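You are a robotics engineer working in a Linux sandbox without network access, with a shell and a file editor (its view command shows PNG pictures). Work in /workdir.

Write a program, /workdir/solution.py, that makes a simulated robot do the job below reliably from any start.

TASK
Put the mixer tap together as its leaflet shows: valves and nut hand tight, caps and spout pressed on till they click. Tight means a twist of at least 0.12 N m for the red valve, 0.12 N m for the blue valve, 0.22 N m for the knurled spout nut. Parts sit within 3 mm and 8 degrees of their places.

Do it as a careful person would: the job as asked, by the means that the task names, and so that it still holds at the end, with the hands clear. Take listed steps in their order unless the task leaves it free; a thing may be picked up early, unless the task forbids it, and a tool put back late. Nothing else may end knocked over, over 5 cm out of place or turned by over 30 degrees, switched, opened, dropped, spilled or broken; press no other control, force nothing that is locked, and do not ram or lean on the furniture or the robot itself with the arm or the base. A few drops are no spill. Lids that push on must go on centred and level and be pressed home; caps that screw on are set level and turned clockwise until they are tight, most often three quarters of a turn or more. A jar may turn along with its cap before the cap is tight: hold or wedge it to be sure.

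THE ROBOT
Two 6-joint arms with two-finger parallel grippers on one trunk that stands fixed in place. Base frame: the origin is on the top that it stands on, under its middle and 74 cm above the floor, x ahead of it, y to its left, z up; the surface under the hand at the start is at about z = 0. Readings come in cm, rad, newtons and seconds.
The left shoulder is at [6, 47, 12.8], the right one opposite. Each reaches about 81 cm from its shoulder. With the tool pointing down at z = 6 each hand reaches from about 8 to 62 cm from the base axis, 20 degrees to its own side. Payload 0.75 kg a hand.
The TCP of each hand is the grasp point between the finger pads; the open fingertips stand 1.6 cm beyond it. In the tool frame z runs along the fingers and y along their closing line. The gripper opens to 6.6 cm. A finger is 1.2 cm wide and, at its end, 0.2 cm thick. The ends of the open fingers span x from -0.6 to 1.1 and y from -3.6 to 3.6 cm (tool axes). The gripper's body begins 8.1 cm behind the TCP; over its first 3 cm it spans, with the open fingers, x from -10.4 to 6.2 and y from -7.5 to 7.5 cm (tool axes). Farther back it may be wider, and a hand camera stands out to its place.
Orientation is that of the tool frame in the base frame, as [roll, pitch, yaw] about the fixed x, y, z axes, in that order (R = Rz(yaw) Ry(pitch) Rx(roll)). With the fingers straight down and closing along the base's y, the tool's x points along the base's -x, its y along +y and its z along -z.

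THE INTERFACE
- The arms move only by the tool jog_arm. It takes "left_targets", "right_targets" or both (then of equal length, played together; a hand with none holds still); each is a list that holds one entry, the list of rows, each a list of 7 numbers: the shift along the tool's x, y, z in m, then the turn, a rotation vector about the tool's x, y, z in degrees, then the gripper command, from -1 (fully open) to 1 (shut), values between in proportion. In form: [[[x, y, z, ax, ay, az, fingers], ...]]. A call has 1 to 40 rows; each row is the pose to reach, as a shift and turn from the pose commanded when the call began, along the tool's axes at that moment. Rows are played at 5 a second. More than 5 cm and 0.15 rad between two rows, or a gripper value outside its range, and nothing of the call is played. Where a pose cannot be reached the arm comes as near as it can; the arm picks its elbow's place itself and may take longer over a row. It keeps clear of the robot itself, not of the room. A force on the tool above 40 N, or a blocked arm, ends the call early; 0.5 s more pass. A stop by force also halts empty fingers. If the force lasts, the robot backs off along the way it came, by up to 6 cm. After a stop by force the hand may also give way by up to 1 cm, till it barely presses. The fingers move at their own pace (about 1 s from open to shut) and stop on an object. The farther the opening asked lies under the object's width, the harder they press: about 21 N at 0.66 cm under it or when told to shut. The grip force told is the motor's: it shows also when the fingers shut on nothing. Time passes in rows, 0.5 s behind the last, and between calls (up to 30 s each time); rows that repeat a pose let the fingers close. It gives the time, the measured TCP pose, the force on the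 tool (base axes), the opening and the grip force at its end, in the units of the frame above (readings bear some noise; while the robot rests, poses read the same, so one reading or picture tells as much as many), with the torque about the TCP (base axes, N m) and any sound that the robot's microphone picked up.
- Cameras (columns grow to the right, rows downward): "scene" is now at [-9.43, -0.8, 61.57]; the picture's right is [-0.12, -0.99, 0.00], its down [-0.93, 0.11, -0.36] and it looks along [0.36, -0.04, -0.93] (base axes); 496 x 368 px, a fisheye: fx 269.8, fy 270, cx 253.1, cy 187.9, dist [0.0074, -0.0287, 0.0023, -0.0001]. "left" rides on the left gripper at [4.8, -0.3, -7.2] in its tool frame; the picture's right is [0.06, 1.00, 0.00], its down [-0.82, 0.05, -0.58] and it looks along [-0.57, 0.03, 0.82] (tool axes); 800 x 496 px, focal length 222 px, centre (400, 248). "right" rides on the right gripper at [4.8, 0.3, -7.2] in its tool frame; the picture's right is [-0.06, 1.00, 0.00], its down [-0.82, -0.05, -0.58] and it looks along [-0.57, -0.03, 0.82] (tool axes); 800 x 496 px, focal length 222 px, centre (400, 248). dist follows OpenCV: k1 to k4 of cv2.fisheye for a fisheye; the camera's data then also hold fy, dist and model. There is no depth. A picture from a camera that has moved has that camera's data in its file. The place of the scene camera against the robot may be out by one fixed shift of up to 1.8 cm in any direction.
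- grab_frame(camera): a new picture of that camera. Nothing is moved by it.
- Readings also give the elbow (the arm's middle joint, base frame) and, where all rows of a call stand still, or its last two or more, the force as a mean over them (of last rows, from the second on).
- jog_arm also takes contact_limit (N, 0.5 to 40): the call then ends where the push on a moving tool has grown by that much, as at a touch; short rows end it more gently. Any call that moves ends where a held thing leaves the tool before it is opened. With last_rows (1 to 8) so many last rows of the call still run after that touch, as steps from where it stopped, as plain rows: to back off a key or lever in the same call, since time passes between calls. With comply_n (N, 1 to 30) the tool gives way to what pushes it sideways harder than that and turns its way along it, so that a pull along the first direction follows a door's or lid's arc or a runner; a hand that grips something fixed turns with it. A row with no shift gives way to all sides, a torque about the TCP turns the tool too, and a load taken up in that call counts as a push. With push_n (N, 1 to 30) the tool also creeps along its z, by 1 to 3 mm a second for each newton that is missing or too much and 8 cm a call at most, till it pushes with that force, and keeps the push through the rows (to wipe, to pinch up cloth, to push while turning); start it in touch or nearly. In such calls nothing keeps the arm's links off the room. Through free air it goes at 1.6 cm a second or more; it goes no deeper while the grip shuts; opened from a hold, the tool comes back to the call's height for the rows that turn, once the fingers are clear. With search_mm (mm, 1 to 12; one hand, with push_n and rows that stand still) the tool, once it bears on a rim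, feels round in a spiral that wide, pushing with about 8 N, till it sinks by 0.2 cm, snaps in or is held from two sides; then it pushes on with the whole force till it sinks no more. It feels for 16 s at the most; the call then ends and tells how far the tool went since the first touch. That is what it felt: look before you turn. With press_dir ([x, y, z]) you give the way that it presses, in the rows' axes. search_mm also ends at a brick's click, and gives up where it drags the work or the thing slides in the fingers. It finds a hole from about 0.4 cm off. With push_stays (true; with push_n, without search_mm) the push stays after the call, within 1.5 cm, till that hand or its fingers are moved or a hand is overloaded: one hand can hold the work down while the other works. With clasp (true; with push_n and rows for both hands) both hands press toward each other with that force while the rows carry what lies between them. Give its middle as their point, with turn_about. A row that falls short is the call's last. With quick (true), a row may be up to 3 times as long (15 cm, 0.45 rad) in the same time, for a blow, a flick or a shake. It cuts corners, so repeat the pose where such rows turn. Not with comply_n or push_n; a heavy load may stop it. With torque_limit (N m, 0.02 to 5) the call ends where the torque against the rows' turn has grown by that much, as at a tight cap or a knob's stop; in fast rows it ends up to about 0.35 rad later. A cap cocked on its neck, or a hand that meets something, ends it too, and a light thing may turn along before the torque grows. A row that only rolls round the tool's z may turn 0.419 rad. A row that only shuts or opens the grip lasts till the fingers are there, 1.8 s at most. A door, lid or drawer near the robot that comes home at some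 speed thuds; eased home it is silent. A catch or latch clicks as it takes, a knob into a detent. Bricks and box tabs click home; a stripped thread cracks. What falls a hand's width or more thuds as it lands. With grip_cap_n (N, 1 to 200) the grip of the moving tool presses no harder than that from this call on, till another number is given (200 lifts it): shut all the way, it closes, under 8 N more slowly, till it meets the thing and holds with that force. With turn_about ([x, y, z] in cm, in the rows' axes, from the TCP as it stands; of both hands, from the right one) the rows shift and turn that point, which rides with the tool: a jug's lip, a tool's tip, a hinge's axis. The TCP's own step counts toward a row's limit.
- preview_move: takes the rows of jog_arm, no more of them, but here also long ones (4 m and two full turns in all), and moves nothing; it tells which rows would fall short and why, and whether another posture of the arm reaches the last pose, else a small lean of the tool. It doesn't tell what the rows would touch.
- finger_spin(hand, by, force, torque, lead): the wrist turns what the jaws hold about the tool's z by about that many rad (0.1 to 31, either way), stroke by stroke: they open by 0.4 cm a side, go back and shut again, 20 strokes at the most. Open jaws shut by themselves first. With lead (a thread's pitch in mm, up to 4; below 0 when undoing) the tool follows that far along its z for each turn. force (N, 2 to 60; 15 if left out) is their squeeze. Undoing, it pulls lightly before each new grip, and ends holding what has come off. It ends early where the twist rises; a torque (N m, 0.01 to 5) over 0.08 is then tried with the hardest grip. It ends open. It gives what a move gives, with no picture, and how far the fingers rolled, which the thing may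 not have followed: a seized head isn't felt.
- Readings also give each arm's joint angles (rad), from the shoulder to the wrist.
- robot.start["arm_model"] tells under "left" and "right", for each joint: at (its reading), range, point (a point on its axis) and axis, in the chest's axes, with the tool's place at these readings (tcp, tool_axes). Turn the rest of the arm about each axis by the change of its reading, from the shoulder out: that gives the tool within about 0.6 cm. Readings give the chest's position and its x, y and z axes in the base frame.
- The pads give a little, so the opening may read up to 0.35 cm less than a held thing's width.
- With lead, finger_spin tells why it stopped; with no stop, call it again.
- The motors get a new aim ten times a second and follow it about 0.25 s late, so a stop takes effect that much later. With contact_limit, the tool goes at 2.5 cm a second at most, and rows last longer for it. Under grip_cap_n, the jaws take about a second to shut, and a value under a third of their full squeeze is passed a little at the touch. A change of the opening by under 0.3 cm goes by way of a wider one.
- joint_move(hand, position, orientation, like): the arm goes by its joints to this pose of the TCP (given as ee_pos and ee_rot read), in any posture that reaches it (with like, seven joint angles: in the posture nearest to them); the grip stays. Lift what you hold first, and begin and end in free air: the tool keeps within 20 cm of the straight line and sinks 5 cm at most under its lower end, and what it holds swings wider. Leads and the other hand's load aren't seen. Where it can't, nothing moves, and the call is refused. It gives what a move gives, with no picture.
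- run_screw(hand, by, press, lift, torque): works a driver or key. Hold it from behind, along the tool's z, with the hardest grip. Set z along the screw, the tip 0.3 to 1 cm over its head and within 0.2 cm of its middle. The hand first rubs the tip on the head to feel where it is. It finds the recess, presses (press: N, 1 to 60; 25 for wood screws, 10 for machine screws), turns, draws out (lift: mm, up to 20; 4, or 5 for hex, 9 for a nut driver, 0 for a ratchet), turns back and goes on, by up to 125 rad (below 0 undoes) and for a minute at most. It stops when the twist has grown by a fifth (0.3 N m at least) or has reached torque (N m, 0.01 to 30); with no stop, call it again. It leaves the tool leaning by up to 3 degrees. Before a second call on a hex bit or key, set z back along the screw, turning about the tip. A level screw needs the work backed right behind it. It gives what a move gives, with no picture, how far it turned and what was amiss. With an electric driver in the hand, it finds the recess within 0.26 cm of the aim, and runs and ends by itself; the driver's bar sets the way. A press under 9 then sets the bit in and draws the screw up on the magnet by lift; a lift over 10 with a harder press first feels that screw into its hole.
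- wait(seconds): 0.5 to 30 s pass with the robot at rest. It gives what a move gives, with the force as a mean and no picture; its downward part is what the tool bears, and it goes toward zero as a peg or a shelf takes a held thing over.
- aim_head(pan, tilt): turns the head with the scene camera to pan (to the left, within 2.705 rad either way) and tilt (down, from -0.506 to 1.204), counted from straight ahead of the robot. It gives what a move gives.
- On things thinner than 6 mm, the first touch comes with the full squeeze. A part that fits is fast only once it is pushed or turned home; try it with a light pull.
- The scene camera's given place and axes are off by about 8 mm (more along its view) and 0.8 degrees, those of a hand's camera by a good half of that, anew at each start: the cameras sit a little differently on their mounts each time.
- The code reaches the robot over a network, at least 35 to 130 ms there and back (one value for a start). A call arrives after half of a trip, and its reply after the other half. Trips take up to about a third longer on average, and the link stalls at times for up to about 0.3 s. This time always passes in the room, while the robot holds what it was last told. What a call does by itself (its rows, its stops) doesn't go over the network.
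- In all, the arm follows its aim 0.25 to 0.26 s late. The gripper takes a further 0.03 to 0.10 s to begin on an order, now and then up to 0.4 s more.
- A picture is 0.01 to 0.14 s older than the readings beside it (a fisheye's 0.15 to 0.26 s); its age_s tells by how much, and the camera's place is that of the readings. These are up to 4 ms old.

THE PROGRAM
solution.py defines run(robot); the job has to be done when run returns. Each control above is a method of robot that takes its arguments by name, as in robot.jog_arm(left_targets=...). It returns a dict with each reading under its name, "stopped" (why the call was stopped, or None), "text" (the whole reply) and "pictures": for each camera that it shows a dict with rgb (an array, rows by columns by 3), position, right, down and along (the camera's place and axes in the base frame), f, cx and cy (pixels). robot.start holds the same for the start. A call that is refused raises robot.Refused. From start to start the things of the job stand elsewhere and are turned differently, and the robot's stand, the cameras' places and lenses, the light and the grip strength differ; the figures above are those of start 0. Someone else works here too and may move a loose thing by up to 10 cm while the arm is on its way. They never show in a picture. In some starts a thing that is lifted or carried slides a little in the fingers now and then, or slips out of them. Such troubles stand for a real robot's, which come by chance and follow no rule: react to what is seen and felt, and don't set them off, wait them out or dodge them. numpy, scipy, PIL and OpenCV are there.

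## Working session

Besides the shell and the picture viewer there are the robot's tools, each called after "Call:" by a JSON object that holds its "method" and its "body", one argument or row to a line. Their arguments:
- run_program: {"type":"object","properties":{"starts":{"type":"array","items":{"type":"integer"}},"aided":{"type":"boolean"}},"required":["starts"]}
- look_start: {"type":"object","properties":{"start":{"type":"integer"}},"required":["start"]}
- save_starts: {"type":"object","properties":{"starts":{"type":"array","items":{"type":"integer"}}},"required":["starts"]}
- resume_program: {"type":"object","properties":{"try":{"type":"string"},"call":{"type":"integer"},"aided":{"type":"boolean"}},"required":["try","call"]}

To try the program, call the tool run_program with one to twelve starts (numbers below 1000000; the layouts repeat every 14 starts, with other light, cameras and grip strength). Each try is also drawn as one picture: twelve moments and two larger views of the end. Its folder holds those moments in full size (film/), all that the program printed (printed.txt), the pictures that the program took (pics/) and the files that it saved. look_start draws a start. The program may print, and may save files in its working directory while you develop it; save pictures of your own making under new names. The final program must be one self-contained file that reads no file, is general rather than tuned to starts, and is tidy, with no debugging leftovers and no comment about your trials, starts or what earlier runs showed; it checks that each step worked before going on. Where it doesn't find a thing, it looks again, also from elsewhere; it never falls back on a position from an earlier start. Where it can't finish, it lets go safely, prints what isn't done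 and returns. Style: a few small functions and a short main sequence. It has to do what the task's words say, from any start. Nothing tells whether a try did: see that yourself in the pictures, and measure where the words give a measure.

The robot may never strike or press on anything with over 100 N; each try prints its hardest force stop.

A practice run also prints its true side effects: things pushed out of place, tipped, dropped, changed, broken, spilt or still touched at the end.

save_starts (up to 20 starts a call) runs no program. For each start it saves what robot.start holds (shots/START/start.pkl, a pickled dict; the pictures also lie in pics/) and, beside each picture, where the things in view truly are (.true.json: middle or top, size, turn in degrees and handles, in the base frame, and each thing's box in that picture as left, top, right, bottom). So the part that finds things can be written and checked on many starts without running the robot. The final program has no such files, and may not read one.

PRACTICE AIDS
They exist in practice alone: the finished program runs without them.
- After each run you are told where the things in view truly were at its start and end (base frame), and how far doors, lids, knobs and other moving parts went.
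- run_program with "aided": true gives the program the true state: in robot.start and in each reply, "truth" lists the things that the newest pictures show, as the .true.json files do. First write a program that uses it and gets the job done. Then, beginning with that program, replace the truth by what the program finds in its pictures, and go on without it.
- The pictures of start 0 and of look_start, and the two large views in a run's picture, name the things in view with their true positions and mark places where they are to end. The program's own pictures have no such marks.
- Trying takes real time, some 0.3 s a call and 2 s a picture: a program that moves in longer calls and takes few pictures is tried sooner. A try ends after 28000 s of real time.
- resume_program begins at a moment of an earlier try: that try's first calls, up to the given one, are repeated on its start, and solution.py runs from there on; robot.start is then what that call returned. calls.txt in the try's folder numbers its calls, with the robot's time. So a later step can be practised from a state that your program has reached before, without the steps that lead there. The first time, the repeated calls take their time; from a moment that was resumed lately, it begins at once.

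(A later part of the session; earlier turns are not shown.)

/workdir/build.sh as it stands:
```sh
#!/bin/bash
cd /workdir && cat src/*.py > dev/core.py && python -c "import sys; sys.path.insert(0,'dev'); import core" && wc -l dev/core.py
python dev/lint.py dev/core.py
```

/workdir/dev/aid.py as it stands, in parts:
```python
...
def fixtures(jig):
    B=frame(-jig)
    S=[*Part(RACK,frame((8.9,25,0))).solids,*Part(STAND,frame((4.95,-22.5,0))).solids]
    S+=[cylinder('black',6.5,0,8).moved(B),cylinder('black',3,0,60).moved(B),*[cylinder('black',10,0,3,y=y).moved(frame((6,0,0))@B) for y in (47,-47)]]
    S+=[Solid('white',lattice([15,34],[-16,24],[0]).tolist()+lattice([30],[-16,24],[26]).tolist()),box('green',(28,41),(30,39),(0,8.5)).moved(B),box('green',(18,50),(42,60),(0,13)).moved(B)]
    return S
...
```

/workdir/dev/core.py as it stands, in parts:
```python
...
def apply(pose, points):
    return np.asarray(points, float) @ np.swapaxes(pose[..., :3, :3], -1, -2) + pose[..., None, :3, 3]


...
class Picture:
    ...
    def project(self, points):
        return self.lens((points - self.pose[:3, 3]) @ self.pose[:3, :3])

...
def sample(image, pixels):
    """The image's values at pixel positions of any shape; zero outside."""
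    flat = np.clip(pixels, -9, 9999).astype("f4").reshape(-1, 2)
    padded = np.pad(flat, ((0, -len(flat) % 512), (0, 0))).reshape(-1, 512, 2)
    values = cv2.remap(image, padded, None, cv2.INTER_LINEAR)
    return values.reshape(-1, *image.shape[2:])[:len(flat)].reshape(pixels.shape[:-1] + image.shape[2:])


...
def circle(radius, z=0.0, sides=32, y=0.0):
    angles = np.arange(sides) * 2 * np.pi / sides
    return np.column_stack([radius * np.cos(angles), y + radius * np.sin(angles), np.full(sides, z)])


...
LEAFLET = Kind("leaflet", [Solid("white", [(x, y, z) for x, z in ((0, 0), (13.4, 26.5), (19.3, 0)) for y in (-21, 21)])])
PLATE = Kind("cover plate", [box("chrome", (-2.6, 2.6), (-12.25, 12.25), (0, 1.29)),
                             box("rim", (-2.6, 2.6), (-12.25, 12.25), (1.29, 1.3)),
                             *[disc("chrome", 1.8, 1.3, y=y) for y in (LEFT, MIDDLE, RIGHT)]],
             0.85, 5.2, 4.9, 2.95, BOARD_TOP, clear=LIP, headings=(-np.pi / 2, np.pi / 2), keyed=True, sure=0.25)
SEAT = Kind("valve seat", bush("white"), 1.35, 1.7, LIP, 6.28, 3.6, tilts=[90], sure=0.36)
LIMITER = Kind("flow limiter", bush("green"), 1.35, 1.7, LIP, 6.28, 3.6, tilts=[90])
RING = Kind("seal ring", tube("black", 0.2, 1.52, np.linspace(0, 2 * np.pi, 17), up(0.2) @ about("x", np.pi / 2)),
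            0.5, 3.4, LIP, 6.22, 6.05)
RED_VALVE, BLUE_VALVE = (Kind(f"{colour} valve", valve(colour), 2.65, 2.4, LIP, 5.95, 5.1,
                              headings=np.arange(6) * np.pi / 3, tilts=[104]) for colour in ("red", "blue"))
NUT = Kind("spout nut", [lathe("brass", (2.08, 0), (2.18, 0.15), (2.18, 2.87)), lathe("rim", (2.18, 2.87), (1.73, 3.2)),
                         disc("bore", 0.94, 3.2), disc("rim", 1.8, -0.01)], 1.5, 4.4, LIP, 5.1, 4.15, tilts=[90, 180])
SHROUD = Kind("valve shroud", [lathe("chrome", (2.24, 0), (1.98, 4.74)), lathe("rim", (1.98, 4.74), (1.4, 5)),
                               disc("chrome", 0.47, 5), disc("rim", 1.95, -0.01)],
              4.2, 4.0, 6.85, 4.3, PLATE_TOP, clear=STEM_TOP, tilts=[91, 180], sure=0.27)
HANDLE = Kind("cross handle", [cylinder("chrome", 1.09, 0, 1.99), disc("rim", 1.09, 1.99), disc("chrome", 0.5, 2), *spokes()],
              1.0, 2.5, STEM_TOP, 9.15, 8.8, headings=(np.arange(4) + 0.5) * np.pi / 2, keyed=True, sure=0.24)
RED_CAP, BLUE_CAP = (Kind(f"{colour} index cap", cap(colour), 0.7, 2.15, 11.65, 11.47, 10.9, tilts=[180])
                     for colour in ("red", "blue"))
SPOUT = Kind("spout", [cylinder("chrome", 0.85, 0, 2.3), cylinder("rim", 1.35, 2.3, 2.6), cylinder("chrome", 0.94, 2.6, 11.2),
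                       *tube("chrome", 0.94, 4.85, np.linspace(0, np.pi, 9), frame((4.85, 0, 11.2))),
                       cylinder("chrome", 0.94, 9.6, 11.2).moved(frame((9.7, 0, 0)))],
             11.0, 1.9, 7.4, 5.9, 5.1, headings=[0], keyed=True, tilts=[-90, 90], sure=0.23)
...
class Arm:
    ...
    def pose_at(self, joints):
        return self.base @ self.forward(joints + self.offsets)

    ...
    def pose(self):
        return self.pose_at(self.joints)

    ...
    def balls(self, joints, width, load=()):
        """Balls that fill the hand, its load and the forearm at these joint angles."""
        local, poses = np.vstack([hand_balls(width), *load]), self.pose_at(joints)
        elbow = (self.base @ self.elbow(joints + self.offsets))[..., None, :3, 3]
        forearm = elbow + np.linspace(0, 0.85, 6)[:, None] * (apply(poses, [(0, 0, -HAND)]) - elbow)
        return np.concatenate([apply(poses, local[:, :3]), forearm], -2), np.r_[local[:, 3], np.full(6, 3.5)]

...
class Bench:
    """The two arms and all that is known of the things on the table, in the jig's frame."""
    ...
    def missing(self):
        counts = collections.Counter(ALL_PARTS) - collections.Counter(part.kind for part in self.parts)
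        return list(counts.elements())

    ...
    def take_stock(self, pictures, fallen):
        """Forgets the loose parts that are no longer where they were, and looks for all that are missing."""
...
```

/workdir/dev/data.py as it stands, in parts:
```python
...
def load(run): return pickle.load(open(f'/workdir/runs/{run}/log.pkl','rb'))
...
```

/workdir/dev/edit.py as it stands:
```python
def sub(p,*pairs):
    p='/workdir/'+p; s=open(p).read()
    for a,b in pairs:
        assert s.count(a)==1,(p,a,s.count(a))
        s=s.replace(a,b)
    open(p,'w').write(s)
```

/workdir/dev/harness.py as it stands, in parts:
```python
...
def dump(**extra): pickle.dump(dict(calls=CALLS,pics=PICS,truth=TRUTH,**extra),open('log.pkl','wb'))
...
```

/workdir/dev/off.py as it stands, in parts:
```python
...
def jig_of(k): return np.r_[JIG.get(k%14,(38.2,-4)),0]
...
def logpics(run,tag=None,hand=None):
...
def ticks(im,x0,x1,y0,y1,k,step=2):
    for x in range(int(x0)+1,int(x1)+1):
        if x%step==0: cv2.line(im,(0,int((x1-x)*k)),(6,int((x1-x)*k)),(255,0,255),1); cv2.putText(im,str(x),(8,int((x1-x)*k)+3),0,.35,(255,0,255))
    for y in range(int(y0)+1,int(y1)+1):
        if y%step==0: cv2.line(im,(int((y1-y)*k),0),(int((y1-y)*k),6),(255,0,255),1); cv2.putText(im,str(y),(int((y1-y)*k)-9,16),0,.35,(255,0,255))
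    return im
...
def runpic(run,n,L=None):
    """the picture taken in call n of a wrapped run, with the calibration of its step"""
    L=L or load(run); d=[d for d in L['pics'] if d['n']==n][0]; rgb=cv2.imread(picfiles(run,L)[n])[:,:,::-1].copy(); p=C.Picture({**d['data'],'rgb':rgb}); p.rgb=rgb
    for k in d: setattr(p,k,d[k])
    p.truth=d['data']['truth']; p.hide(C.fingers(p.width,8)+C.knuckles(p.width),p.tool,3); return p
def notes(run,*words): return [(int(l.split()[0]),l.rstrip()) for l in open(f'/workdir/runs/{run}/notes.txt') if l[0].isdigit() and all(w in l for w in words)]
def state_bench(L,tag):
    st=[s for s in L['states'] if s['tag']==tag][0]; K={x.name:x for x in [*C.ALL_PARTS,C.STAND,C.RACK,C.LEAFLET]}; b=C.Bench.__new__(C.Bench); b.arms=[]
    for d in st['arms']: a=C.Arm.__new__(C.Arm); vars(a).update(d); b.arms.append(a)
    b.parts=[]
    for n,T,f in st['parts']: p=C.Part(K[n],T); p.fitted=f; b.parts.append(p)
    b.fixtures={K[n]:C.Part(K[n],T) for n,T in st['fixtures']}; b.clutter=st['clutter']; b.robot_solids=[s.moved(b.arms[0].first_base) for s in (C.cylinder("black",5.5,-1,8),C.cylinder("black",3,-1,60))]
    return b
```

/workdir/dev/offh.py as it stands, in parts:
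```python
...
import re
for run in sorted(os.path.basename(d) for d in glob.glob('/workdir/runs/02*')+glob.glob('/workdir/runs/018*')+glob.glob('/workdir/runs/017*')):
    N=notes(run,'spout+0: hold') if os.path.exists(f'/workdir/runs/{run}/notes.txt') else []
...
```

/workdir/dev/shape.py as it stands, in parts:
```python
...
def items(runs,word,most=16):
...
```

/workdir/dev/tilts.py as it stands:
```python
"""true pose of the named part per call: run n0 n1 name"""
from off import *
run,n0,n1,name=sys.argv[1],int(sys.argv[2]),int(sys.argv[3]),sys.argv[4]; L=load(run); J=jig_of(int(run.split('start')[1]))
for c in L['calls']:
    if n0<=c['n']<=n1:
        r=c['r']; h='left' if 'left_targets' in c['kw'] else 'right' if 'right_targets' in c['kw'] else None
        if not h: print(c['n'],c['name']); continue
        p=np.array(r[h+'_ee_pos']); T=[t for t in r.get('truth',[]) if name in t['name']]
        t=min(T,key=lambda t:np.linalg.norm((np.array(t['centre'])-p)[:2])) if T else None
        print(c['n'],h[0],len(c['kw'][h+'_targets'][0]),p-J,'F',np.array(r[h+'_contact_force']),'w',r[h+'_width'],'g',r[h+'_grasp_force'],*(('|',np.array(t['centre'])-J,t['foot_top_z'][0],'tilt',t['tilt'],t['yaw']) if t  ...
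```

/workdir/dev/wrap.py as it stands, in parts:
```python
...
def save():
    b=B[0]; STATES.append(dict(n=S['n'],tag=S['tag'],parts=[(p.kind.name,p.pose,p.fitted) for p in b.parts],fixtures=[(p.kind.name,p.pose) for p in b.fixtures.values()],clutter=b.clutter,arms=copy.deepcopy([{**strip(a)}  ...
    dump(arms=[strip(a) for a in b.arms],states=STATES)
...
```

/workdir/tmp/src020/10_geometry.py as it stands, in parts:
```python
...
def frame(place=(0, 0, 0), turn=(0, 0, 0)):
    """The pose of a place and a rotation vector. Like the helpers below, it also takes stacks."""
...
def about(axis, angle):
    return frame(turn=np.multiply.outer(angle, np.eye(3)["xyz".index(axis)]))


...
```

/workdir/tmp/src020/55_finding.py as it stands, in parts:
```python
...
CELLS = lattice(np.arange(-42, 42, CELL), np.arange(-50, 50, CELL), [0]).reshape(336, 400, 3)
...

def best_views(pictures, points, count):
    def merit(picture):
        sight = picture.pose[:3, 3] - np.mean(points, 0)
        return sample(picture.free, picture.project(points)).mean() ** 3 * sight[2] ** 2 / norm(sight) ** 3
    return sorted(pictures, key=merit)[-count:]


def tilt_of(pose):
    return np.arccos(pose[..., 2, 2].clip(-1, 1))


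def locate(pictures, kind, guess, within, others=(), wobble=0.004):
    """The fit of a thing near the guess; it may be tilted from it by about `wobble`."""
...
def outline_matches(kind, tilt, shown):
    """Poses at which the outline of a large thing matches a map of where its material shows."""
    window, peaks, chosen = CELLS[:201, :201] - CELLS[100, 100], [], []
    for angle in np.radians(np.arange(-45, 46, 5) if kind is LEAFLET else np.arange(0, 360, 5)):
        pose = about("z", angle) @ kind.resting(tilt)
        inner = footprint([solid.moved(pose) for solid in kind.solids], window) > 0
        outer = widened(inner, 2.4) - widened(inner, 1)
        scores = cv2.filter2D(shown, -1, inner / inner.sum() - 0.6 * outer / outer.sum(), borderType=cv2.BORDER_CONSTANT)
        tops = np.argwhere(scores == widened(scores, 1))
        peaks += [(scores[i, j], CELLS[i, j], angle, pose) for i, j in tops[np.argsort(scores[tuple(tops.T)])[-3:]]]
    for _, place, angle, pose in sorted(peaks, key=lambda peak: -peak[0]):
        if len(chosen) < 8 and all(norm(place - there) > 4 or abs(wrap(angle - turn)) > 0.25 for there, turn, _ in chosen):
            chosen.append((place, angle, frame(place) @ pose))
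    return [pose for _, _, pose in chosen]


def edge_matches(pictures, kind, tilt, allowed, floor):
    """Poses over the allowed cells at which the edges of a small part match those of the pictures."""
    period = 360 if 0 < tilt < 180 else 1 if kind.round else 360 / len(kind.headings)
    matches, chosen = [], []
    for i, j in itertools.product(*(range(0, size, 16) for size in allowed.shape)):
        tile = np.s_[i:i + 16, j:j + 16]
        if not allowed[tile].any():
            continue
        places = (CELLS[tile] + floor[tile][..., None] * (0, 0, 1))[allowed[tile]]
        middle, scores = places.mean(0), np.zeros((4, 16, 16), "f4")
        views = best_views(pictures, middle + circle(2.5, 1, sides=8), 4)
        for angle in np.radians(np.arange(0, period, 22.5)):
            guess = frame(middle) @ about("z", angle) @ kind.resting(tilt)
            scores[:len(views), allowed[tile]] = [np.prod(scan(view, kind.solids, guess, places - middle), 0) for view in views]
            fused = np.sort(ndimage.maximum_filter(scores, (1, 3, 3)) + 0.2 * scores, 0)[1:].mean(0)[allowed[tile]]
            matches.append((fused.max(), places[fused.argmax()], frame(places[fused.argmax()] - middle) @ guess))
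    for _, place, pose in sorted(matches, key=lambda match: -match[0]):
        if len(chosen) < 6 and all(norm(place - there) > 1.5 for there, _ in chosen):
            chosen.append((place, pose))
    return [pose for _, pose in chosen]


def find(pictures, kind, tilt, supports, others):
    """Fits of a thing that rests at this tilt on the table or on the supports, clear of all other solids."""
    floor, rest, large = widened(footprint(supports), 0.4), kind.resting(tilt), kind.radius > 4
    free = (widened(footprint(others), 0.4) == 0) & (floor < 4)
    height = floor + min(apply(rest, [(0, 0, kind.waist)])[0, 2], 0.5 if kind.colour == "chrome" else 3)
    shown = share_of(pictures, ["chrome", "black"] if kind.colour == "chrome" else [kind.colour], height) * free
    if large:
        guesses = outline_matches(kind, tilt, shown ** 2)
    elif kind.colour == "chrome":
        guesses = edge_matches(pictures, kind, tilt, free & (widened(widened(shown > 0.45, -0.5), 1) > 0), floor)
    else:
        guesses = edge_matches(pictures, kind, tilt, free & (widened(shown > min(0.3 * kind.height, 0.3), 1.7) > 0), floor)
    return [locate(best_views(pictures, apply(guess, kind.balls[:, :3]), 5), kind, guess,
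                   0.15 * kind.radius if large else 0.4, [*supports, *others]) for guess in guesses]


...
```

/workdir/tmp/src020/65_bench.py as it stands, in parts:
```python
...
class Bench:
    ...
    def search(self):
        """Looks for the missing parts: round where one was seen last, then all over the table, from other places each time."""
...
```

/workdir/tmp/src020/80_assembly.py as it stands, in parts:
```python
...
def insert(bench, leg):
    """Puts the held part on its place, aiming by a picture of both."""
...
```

View /workdir/tmp/a.png

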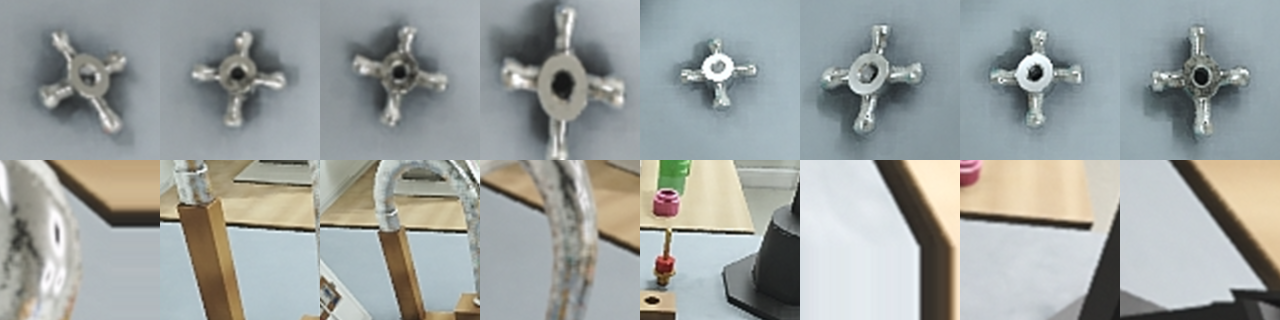

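```bash
cd /workdir/dev; export OMP_NUM_THREADS=1 OPENBLAS_NUM_THREADS=1; python - <<'E'
from edit import sub
sub('src/55_finding.py',
('''def best_views(pictures, points, count):
    def merit(picture):
        sight = picture.pose[:3, 3] - np.mean(points, 0)
        return sample(picture.free, picture.project(points)).mean() ** 3 * sight[2] ** 2 / norm(sight) ** 3
    return sorted(pictures, key=merit)[-count:]
''','''def best_views(pictures, points, count):
    """The pictures that show the points best: in full, from near and from above."""
    def merit(picture):
        sight = picture.pose[:3, 3] - np.mean(points, 0)
        return sample(picture.free, picture.project(points)).mean() ** 3 * sight[2] ** 2 / norm(sight) ** 3
    return [picture for picture in sorted(pictures, key=merit)[-count:] if merit(picture) > 0.004]
'''),
('''        if not allowed[tile].any():
            continue
        places = (CELLS[tile] + floor[tile][..., None] * (0, 0, 1))[allowed[tile]]
        middle, scores = places.mean(0), np.zeros((4, 16, 16), "f4")
        views = best_views(pictures, middle + circle(2.5, 1, sides=8), 4)
''','''        places = (CELLS[tile] + floor[tile][..., None] * (0, 0, 1))[allowed[tile]]
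        views = best_views(pictures, places.mean(0) + circle(2.5, 1, sides=8), 4) if len(places) else []
        if len(views) < 2:
            continue
        middle, scores = places.mean(0), np.zeros((4, 16, 16), "f4")
'''),
('len(chosen) < 6 and','len(chosen) < 8 and'),
('''    return [locate(best_views(pictures, apply(guess, kind.balls[:, :3]), 5), kind, guess,
                   0.15 * kind.radius if large else 0.4, [*supports, *others]) for guess in guesses]
''','''    views = [best_views(pictures, apply(guess, kind.balls[:, :3]), 5) if kind is not LEAFLET else pictures[::3] for guess in guesses]
    return [locate(seen_in, kind, guess, 0.15 * kind.radius if large else 0.4, [*supports, *others])
            for guess, seen_in in zip(guesses, views) if len(seen_in) > 1]
'''))
E
cat > offs.py <<'E'
"""offline: the survey of wrapped runs against the truth"""
from off import *
from core import *
import collections
C.note=lambda *a:None
KINDS={'cover plate':PLATE,'valve seat':SEAT,'flow limiter':LIMITER,'seal ring':RING,'red valve':RED_VALVE,'blue valve':BLUE_VALVE,'knurled spout nut':NUT,'valve shroud':SHROUD,'cross handle':HANDLE,'red index cap':RED_CAP,'blue index cap':BLUE_CAP,'swan neck spout':SPOUT}
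def survey(run):
    L=load(run); b=state_bench(L,'plate+0'); A={a.name:a for a in b.arms}; P=logpics(run,'survey')
    for p in P: p.arm=A[p.hand]; p.pose=p.arm.pose_at(p.joints)@p.arm.mount
    J=jig_of(int(run.split('start')[1])); T=collections.defaultdict(set)
    for p in P:
        for t in p.truth or []:
            if t['name'] in KINDS: T[KINDS[t['name']]].add(tuple(np.array(t['centre'])-J))
    return b,P,T
if __name__=='__main__':
  for run in sys.argv[1:]:
    t0=time.time(); b,P,T=survey(run); old=b.fixtures; b.parts,b.fixtures,b.clutter=[],{},[]; Q=collections.defaultdict(list); s0=Bench.sightings
    def sg(s,pictures,kind,fallen):
        F=s0(s,pictures,kind,fallen)
        for f in F:
            c=apply(f.pose,[(kind.points.min(0)+kind.points.max(0))/2])[0]; Q[kind].append((f.quality,min(norm((c-t)[:2]) for t in T[kind])<.8,c))
        return F
    Bench.sightings=sg; b.take_stock(P,False); Bench.sightings=s0
    bad=[(p.kind.name,p.pose[:2,3].round(1)) for p in b.parts if min(norm((apply(p.pose,[(p.kind.points.min(0)+p.kind.points.max(0))/2])[0]-t)[:2]) for t in T[p.kind])>.8]
    tight=[f'{k.name.split()[-1]} {min([q for q,ok,c in v if ok] or [0]):.2f}/{max([q for q,ok,c in v if not ok] or [0]):.2f}' for k,v in Q.items() if min([q for q,ok,c in v if ok] or [0])-max([q for q,ok,c in v if not ok] or [0])<.12]
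    print(run,'%.0fs'%(time.time()-t0),'missing',[k.name for k in b.missing()],'wrong',bad,'fixtures',np.array([norm((old[k].pose-b.fixtures[k].pose)[:3,3]) for k in old]),*tight,flush=True)
E
cd ..; ./build.sh; cd dev; R=($(cd ../runs; ls -d 020_*)); (timeout 550 python offs.py ${R[@]:0:6} > /tmp/o1 2>&1 &); timeout 550 python offs.py ${R[@]:6:6}; sleep 15; cat /tmp/o1
```

```text
1552 dev/core.py
020_start36 54s missing [] wrong [] fixtures [0.03 0.01 0.27] plate 0.18/0.17
020_start37 45s missing [] wrong [] fixtures [0.01 0.07 0.15]
020_start38 49s missing [] wrong [] fixtures [0.05 0.   0.25] valve 0.13/0.13
020_start39 43s missing [] wrong [] fixtures [0.11 0.01 0.07]
020_start40 49s missing [] wrong [] fixtures [0.04 0.   0.55] seat 0.40/0.31
020_start41 55s missing [] wrong [] fixtures [0.03 0.02 0.19] plate 0.20/0.16 ring 0.35/0.27
020_start28 58s missing ['red index cap'] wrong [] fixtures [0.03 0.   0.21] cap 0.00/0.14 ring 0.31/0.25
020_start29 49s missing [] wrong [] fixtures [0.01 0.01 0.2 ] handle 0.29/0.25 seat 0.35/0.27
Traceback (most recent call last):
  File "/workdir/dev/offs.py", line 23, in <module>
    Bench.sightings=sg; b.take_stock(P,False); Bench.sightings=s0
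                        ~~~~~~~~~~~~^^^^^^^^^
  File "/workdir/dev/core.py", line 1124, in take_stock
    for fit in sorted(self.sightings(pictures, kind, fallen), key=lambda fit: -fit.quality):
                      ~~~~~~~~~~~~~~^^^^^^^^^^^^^^^^^^^^^^^^
  File "/workdir/dev/offs.py", line 21, in sg
    c=apply(f.pose,[(kind.points.min(0)+kind.points.max(0))/2])[0]; Q[kind].append((f.quality,min(norm((c-t)[:2]) for t in T[kind])<.8,c))
                                                                                              ~~~^^^^^^^^^^^^^^^^^^^^^^^^^^^^^^^^^^
ValueError: min() iterable argument is empty
```

```bash
cd /workdir/dev; export OMP_NUM_THREADS=1 OPENBLAS_NUM_THREADS=1; cat > /tmp/v1.py <<'E'
import sys; sys.path.insert(0,'/workdir/dev')
from offs import *
b,P,T=survey('020_start28'); J=jig_of(28)
xs,ys=np.arange(70,-12,-2.),np.arange(56,-62,-2.)
N=np.array([[len(best_views(P,np.array((x,y,0))-J+circle(2.5,1,sides=8),9)) for y in ys] for x in xs])
im=cv2.resize(cv2.applyColorMap((N*28).astype('u1'),cv2.COLORMAP_VIRIDIS)[:,:,::-1],None,fx=16,fy=16,interpolation=cv2.INTER_NEAREST).copy()
for i,x in enumerate(xs):
    for j,y in enumerate(ys):
        if N[i,j]<4: cv2.putText(im,str(N[i,j]),(j*16+4,i*16+12),0,.35,(200,200,200))
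for d in glob.glob('/workdir/runs/02*')+glob.glob('/workdir/runs/018*'):
    for t in set((t['name'],tuple(t['centre'])) for c in load(os.path.basename(d))['calls'][:80] for t in c['r'].get('truth',[])):
        if t[0] in KINDS: cv2.circle(im,(int((57-t[1][1])*8),int((71-t[1][0])*8)),3,(255,0,0),-1)
save('a',ticks(im,-11,71,-61,57,8,10))
E
python /tmp/v1.py
```

```text
(no output)
```

View /workdir/tmp/a.png

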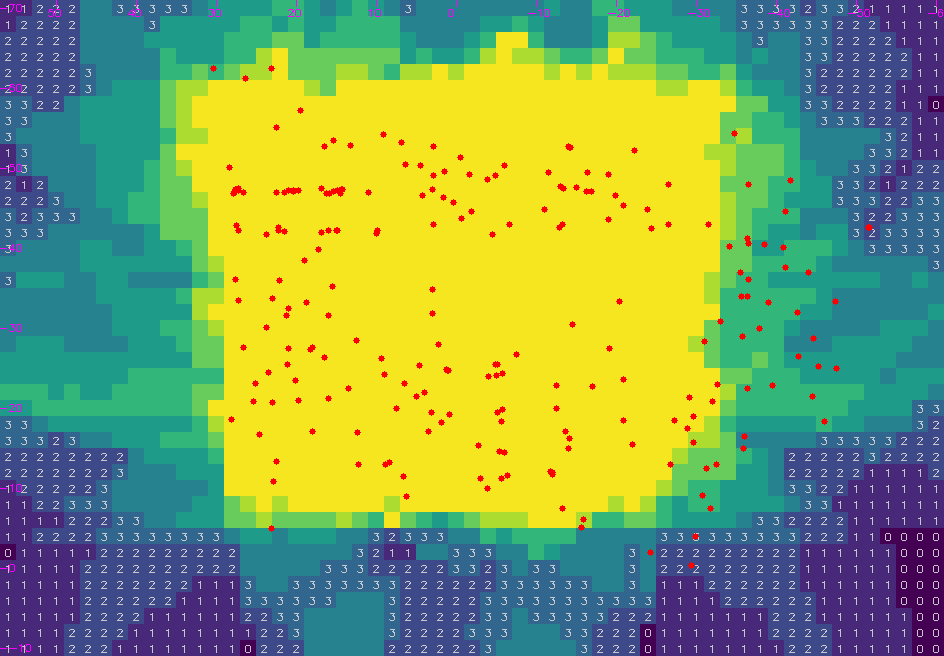

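```bash
cd /workdir; for f in runs/018_*/notes.txt runs/020_*/notes.txt; do grep "cap[+-]9: \(hop\|step\|press\)" $f | awk '{ if ($4=="press") { if (prev!="") print prev, "=>", ($5=="snap"?"snap":"no"), $(NF-2); prev="" } else prev=$5" "$6" "$7" "$10" "$11" "$12 }'; done | tr -d '[]' | sort -k3,3n | paste - - | cut -c1-200
```

```text
-0.09 -0.08 11.02 0.00 0.00 11.10 => snap 0	-0.02 -0.07 11.06 0.00 0.00 11.00 => snap 0
-0.01 -0.05 11.10 0.00 0.00 11.10 => snap 0	0.07 0.01 11.19 0.00 0.00 11.30 => snap 1
-0.03 0.03 11.22 0.10 0.00 11.20 => no 1	-0.04 0.01 11.23 0.00 0.00 11.20 => snap 0
0.01 -0.03 11.24 0.00 0.00 11.30 => snap 0	0.05 0.01 11.28 0.00 0.00 11.20 => snap 0
0.02 0.02 11.29 0.00 0.10 11.40 => snap 0	-0.07 -0.05 11.32 0.00 0.00 11.30 => snap 0
-0.08 -0.07 11.32 0.00 -0.10 11.20 => no 0	-0.02 -0.11 11.33 0.00 -0.10 11.40 => snap 1
-0.03 -0.02 11.33 0.00 0.00 11.30 => snap 0	-0.01 0.04 11.34 0.00 0.10 11.40 => snap 1
-0.04 0.04 11.34 0.00 0.10 11.30 => snap 3	-0.01 0.12 11.35 0.10 0.10 11.40 => no 15
0.02 0.07 11.35 0.00 0.20 11.50 => snap 1	0.04 0.06 11.37 0.00 0.20 11.50 => no 24
0.05 0.03 11.37 0.00 0.00 11.30 => snap 1	-0.00 -0.01 11.38 0.00 -0.10 11.30 => snap 1
-0.03 0.09 11.38 0.10 0.00 11.30 => snap 2	-0.03 -0.06 11.39 0.00 0.00 11.30 => snap 0
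0.17 -0.06 11.39 0.10 0.00 11.50 => no 5	0.08 -0.03 11.41 0.10 -0.10 11.50 => snap 0
-0.05 -0.04 11.43 -0.10 -0.10 11.40 => snap 0	-0.10 -0.04 11.43 -0.10 0.00 11.50 => snap 0
0.02 -0.01 11.43 0.00 0.00 11.30 => snap 1	0.08 0.08 11.43 0.10 0.10 11.40 => no 4
-0.04 -0.08 11.44 0.00 -0.10 11.50 => snap 0	0.04 0.02 11.44 0.10 0.10 11.40 => snap 1
0.05 -0.03 11.44 0.00 -0.10 11.40 => snap 1	0.06 0.11 11.44 0.10 0.10 11.40 => snap 1
0.13 0.20 11.44 0.10 0.10 11.50 => no 9	-0.03 0.10 11.45 0.10 0.10 11.40 => snap 2
```

```bash
cd /workdir; grep "plate+0" runs/020_start33/notes.txt | head -16 | cut -c1-140; grep "survey: found cover\|survey: found red valve" runs/020_start33/notes.txt; cd dev; python tilts.py 020_start33 91 102 plate | cut -c1-150
```

```text
76 128s plate+0: STEP cover plate 0.00
76 128s plate+0: to table 0.25 right [-22.00 -6.00 0.00] 0.00
78 163s plate+0: located 0.53 [-0.03 0.02 0.01]
80 165s plate+0: located 0.52 [0.01 -0.01 -0.04]
84 170s plate+0: down [-0.05 -0.07 -0.19] [-0.40 -0.10 1.60]
85 172s plate+0: width 2.30
85 172s plate+0: grip 2.30 [-0.07 0.00 -0.21]
88 175s plate+0: hold 0.53 111 [-0.01 -0.01 0.06 -0.14 -0.57 0.01] | true [-22.20 3.00 2.20] tilt 0 yaw 165.00
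92 181s plate+0: LEG 1.26 right [-18.99 4.69 0.17] 0.11
94 185s plate+0: located 0.35 [-1.07 -0.76 -0.04]
97 187s plate+0: located 0.20 [-0.12 0.14 -0.01]
101 192s plate+0: down [-0.01 0.07 0.88] [0.80 -0.40 22.00]
101 192s plate+0: TROUBLE the hand does not get down to the cover plate
104 196s plate+0: LEG 1.62 right [-20.17 4.08 0.12] 0.08
107 204s plate+0: located 0.48 [-1.07 -1.06 -0.10]
109 206s plate+0: located 0.47 [-0.03 0.02 -0.00]
76 128s survey: found cover plate 0.42 [-18.99 4.69 0.17] 0.11
76 128s survey: found red valve 0.38 [-18.42 -1.82 0.08] 0.02
91 r 1 [-21.67  -5.06   3.33] F [0.  0.  2.2] w 3.49 g 0.1 | [-19.    4.8   0.7] 0.0 tilt 0 -50.0
92 r 10 [-21.64  -5.09   9.55] F [ 0.1  0.2 -3.6] w 3.49 g 0.1 | [-19.    4.8   0.7] 0.0 tilt 0 -50.0
93 r 13 [-20.36   7.41   5.37] F [-0.6  1.7  1.3] w 6.58 g 0.0 | [-18.4   2.5   0.7] 0.0 tilt 1 -50.0
94 grab_frame
95 r 5 [-20.16   4.66   3.47] F [ 0.3  8.7 -1.7] w 6.58 g 0.1 | [-17.6  -1.1   0.7] 0.0 tilt 0 -49.0
96 r 2 [-20.09   4.56   4.05] F [ 1.   7.6 -2.1] w 6.58 g 0.0 | [-17.6  -1.1   0.7] 0.0 tilt 0 -49.0
97 grab_frame
98 r 2 [-20.17   4.73   4.37] F [-1.2 -7.1 -0.3] w 6.58 g 0.0 | [-17.6  -1.1   0.7] 0.0 tilt 0 -49.0
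99 r 1 [-20.18   4.74   4.39] F [-1.7 -7.7 -0.1] w 6.58 g 0.1 | [-17.6  -1.1   0.7] 0.0 tilt 0 -49.0
100 r 4 [-20.18   4.86   2.69] F [0.2 2.1 9.2] w 6.58 g 0.3 | [-17.6  -1.1   0.7] 0.0 tilt 0 -49.0
101 r 3 [-20.19   4.87   2.72] F [ 0.8 -0.4 22. ] w 6.59 g 0.8 | [-17.6  -1.1   0.7] 0.0 tilt 0 -49.0
102 r 1 [-20.19   4.87   2.72] F [ 0.8 -1.  21.3] w 6.59 g 0.4 | [-17.6  -1.1   0.7] 0.0 tilt 0 -49.0
```

```bash
cd /workdir/dev; export OMP_NUM_THREADS=1 OPENBLAS_NUM_THREADS=1; cat > offh.py <<'E'
"""offline: single and multi-start fits of the held part at the first look over the tap"""
from offs import *
import re
TAG={'seat':SEAT,'limiter':LIMITER,'ring':RING,'nut':NUT,'shroud':SHROUD,'handle':HANDLE,'spout':SPOUT,'plate':PLATE}
out=[]
for run in sys.argv[2:]:
    L=load(run); J=jig_of(int(run.split('start')[1])); fresh=False
    for n,l in notes(run):
        if ': LEG' in l: fresh=True
        if 'to table' in l or 'TROUBLE' in l: fresh=False
        m=re.search(r' (\w+)([+-]\d): hold',l)
        if not m or not fresh: continue
        fresh=False; kind=TAG.get(m[1]) or {('valve','+9'):RED_VALVE,('valve','-9'):BLUE_VALVE,('cap','+9'):RED_CAP,('cap','-9'):BLUE_CAP}[m[1],m[2]]
        p=runpic(run,n,L); pivot=p.tool@frame(PAD); yaw=np.arctan2(-p.tool[1,0],-p.tool[0,0]); lean=tilt_of(about('x',np.pi)@p.tool)
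        prior=frame(pivot[:3,3]-(0,0,kind.grip+.35*lean*(kind.height>1)-.1))@about('z',yaw-kind.headings[0])
        tr=[t for c in L['calls'] if c['n']==n for t in c['r'].get('truth',[]) if KINDS.get(t['name']) is kind]
        if not tr: continue
        t=min(tr,key=lambda t:norm(np.array(t['centre'])-J-pivot[:3,3])); mid=(kind.points.min(0)+kind.points.max(0))/2
        if norm(np.array(t['centre'])-J-apply(prior,[mid])[0])>3: continue
        sw=np.linspace(-.24,.24,17 if kind is SPOUT else 5)
        F=[Fit([p],kind.solids,pivot@about('y',a)@inv(pivot)@prior,(.2,.06,.15,.01,.04,.01),(8,6,4,3,2,2),pivot=pivot) for a in sw]
        G=[Fit([p],kind.solids,pivot@about('y',a)@inv(pivot)@prior,(.2,.06,.15,.01,.03,.01),(4,3,2,2),pivot=pivot) for a in sw] if kind in (SPOUT,HANDLE) else F
        row=lambda F:[(f.quality,np.degrees(tilt_of(f.pose)),*(apply(f.pose,[mid])[0]-np.array(t['centre'])+J)) for f in F]
        out.append(dict(run=run,n=n,kind=kind.name,tilt=t['tilt'],sw=sw,F=np.array(row(F)),G=np.array(row(G))))
pickle.dump(out,open(f'/workdir/tmp/holds{sys.argv[1]}.pkl','wb'))
E
R=($(cd ../runs; ls -d 020_* 018_*)); (timeout 550 python offh.py 0 ${R[@]:0:12} > /tmp/o1 2>&1 &); time timeout 550 python offh.py 1 ${R[@]:12}; sleep 5; cat /tmp/o1
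cat > /tmp/v2.py <<'E'
import pickle,numpy as np,collections
np.set_printoptions(precision=2,suppress=True,linewidth=200)
D=pickle.load(open('/workdir/tmp/holds0.pkl','rb'))+pickle.load(open('/workdir/tmp/holds1.pkl','rb'))
for k in dict.fromkeys(d['kind'] for d in D):
    E=[d for d in D if d['kind']==k]; s=f'{k[:12]:12} n={len(E):2} minq {min(d["F"][:,0].max() for d in E):.2f}'
    for key,pen in (('F',9),('F',.15),('F',.3),('G',.15)):
        B=np.array([d[key][np.argmax(d[key][:,0]-pen*abs(d['sw']))] for d in E]); e=abs(B[:,1]-[d['tilt'] for d in E]); c=np.hypot(B[:,2],B[:,3])
        s+=f' | tilt {np.sqrt((e**2).mean()):.1f} {e.max():4.1f} xy {np.sqrt((c**2).mean()):.2f} {c.max():.2f}'
    print(s)
for d in D:
    if d['tilt']>=4 and len(d['sw'])<9: print(d['run'],d['n'],d['kind'],d['tilt'],' '.join('%.0f:%.0f'%(f[1],100*f[0]) for f in d['F']),'|',' '.join('%.0f:%.0f'%(f[1],100*f[0]) for f in d['G']))
E
python /tmp/v2.py
```

```text
cover plate  n=24 minq 0.45 | tilt 0.6  1.0 xy 0.09 0.18 | tilt 0.6  1.0 xy 0.09 0.18 | tilt 0.6  1.0 xy 0.09 0.18 | tilt 0.6  1.0 xy 0.09 0.18
valve seat   n=46 minq 0.14 | tilt 0.6  1.6 xy 0.10 0.36 | tilt 1.1  6.5 xy 0.10 0.36 | tilt 1.1  6.5 xy 0.10 0.36 | tilt 1.1  6.5 xy 0.10 0.36
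flow limiter n=23 minq 0.34 | tilt 0.5  0.9 xy 0.13 0.26 | tilt 3.1  6.9 xy 0.12 0.20 | tilt 2.9  6.9 xy 0.12 0.20 | tilt 3.1  6.9 xy 0.12 0.20
seal ring    n=28 minq 0.39 | tilt 2.3  8.3 xy 0.07 0.14 | tilt 1.5  3.7 xy 0.07 0.14 | tilt 2.2  8.3 xy 0.07 0.14 | tilt 1.5  3.7 xy 0.07 0.14
red valve    n=17 minq 0.28 | tilt 0.8  1.9 xy 0.15 0.36 | tilt 1.9  7.5 xy 0.13 0.24 | tilt 1.9  7.5 xy 0.13 0.24 | tilt 1.9  7.5 xy 0.13 0.24
blue valve   n=18 minq 0.54 | tilt 0.6  1.1 xy 0.07 0.12 | tilt 0.6  1.1 xy 0.07 0.12 | tilt 0.6  1.1 xy 0.07 0.12 | tilt 0.6  1.1 xy 0.07 0.12
spout nut    n=18 minq 0.36 | tilt 0.5  1.3 xy 0.09 0.17 | tilt 0.5  1.3 xy 0.09 0.17 | tilt 0.5  1.3 xy 0.09 0.17 | tilt 0.5  1.3 xy 0.09 0.17
valve shroud n=29 minq 0.30 | tilt 1.1  5.2 xy 0.09 0.19 | tilt 1.1  5.2 xy 0.09 0.19 | tilt 1.1  5.2 xy 0.09 0.19 | tilt 1.1  5.2 xy 0.09 0.19
cross handle n=43 minq 0.19 | tilt 4.7 17.8 xy 0.11 0.24 | tilt 4.2 17.8 xy 0.11 0.19 | tilt 4.9 17.8 xy 0.11 0.19 | tilt 2.5 10.9 xy 0.11 0.24
red index ca n=18 minq 0.45 | tilt 0.9  2.6 xy 0.11 0.21 | tilt 7.5 14.2 xy 0.10 0.19 | tilt 4.0 14.2 xy 0.11 0.21 | tilt 7.5 14.2 xy 0.10 0.19
blue index c n=16 minq 0.52 | tilt 0.4  1.0 xy 0.06 0.12 | tilt 9.0 14.0 xy 0.09 0.21 | tilt 7.4 14.0 xy 0.08 0.21 | tilt 9.0 14.0 xy 0.09 0.21
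spout        n=18 minq 0.36 | tilt 7.9 27.7 xy 0.49 1.28 | tilt 5.7 24.1 xy 0.55 1.46 | tilt 6.2 26.1 xy 0.55 1.46 | tilt 6.1 24.5 xy 0.51 1.35
018_start15 254 seal ring 4 14:39 7:38 0:39 6:39 13:32 | 14:39 7:38 0:39 6:39 13:32
018_start7 722 cross handle 5 13:20 6:25 3:30 5:29 13:31 | 14:20 7:25 0:27 5:29 13:31
020_start28 271 seal ring 4 10:56 5:63 1:63 2:55 7:31 | 10:56 5:63 1:63 2:55 7:31
020_start29 667 cross handle 10 15:40 7:38 1:39 7:25 14:27 | 14:34 7:39 0:24 7:24 14:27
020_start30 707 cross handle 13 14:33 10:30 0:28 6:25 13:24 | 14:34 7:30 0:28 6:24 14:24
020_start30 835 cross handle 11 14:27 6:32 0:34 9:33 13:34 | 14:27 6:32 0:34 6:34 13:34
020_start30 967 cross handle 11 14:27 6:33 0:37 8:39 14:37 | 14:27 6:33 0:37 7:39 14:36
020_start30 1096 cross handle 19 14:28 7:28 1:34 7:32 15:37 | 13:26 7:28 1:33 7:32 15:37
020_start30 1232 cross handle 11 12:35 9:35 1:27 5:24 14:23 | 13:35 8:33 0:27 6:24 14:23
020_start32 216 seal ring 9 11:68 7:67 4:61 0:43 10:17 | 11:68 7:67 4:61 0:43 10:17
020_start40 226 seal ring 9 14:69 7:69 1:66 4:59 10:46 | 14:69 7:69 1:66 4:59 10:46
020_start40 992 cross handle 6 13:25 6:29 2:36 8:37 11:35 | 13:24 7:31 0:33 8:36 12:34
020_start40 1336 cross handle 5 14:18 6:15 0:18 7:19 13:15 | 14:18 7:16 0:17 7:19 14:19
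020_start41 631 cross handle 4 11:34 6:42 2:40 7:30 13:29 | 13:26 6:42 1:38 7:30 13:30
real	0m33.732s
user	0m32.851s
sys	0m0.259s
```

```bash
cat >> /tmp/v2.py <<'E'
print()
for d in D:
    if len(d['sw'])>9:
        b=d['G'][np.argmax(d['G'][:,0]-.1*abs(d['sw']))]; print(d['run'],d['n'],d['tilt'],b,d['F'][np.argmax(d['F'][:,0])])
E
python /tmp/v2.py | tail -18
```

```text
018_start10 847 0 [ 0.48  0.85  0.1   0.06 -0.18] [ 0.51  0.84  0.09  0.09 -0.08]
018_start15 766 1 [ 0.51  0.47  0.22 -0.01 -0.06] [ 0.5   0.41  0.21 -0.01 -0.05]
018_start25 855 0 [ 0.48  0.13 -0.03  0.   -0.12] [ 0.48  0.29 -0.02 -0.   -0.13]
018_start3 720 1 [ 0.39  0.69  0.25 -0.04 -0.07] [0.4  1.08 0.18 0.   0.08]
018_start7 794 1 [ 0.47  1.06  0.07 -0.03 -0.12] [ 0.46  0.83  0.09 -0.02 -0.09]
018_start9 666 0 [ 0.57  0.26 -0.13  0.   -0.02] [ 0.57  0.17 -0.14 -0.   -0.03]
020_start28 806 1 [ 0.44  3.41 -0.11  0.01 -0.17] [ 0.47  3.07 -0.08  0.04 -0.  ]
020_start29 761 2 [ 0.56  0.88  0.12 -0.02  0.13] [ 0.57  1.01  0.1  -0.02  0.14]
020_start30 1309 4 [ 0.51  3.53  0.08 -0.01 -0.09] [ 0.5   3.55  0.08 -0.   -0.11]
020_start30 1455 13 [ 0.34  6.24 -1.23  0.18 -0.57] [ 0.4  13.65 -1.46  0.11  0.13]
020_start32 766 0 [ 0.6   0.22  0.04  0.03 -0.01] [ 0.6   0.12  0.03  0.03 -0.01]
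020_start36 691 2 [ 0.5   1.28 -0.01 -0.11 -0.04] [ 0.55  1.42 -0.01 -0.1  -0.  ]
020_start37 766 0 [ 0.55  0.24 -0.03 -0.08  0.  ] [ 0.55  0.19 -0.06 -0.09  0.03]
020_start38 1008 5 [0.52 5.65 0.07 0.07 0.02] [ 0.53  5.74  0.07  0.09 -0.  ]
020_start38 1152 14 [ 0.59 13.15 -1.35 -0.07  0.17] [ 0.58 14.17 -1.4  -0.07  0.18]
020_start38 1191 30 [ 0.35  5.53 -1.05 -0.21 -0.26] [ 0.36  5.91 -1.04 -0.21 -0.26]
020_start39 699 1 [ 0.54  1.18 -0.04  0.08 -0.14] [ 0.54  1.17 -0.04  0.08 -0.14]
020_start41 705 1 [ 0.53  0.77  0.17 -0.09 -0.05] [ 0.53  0.82  0.18 -0.09 -0.05]
```

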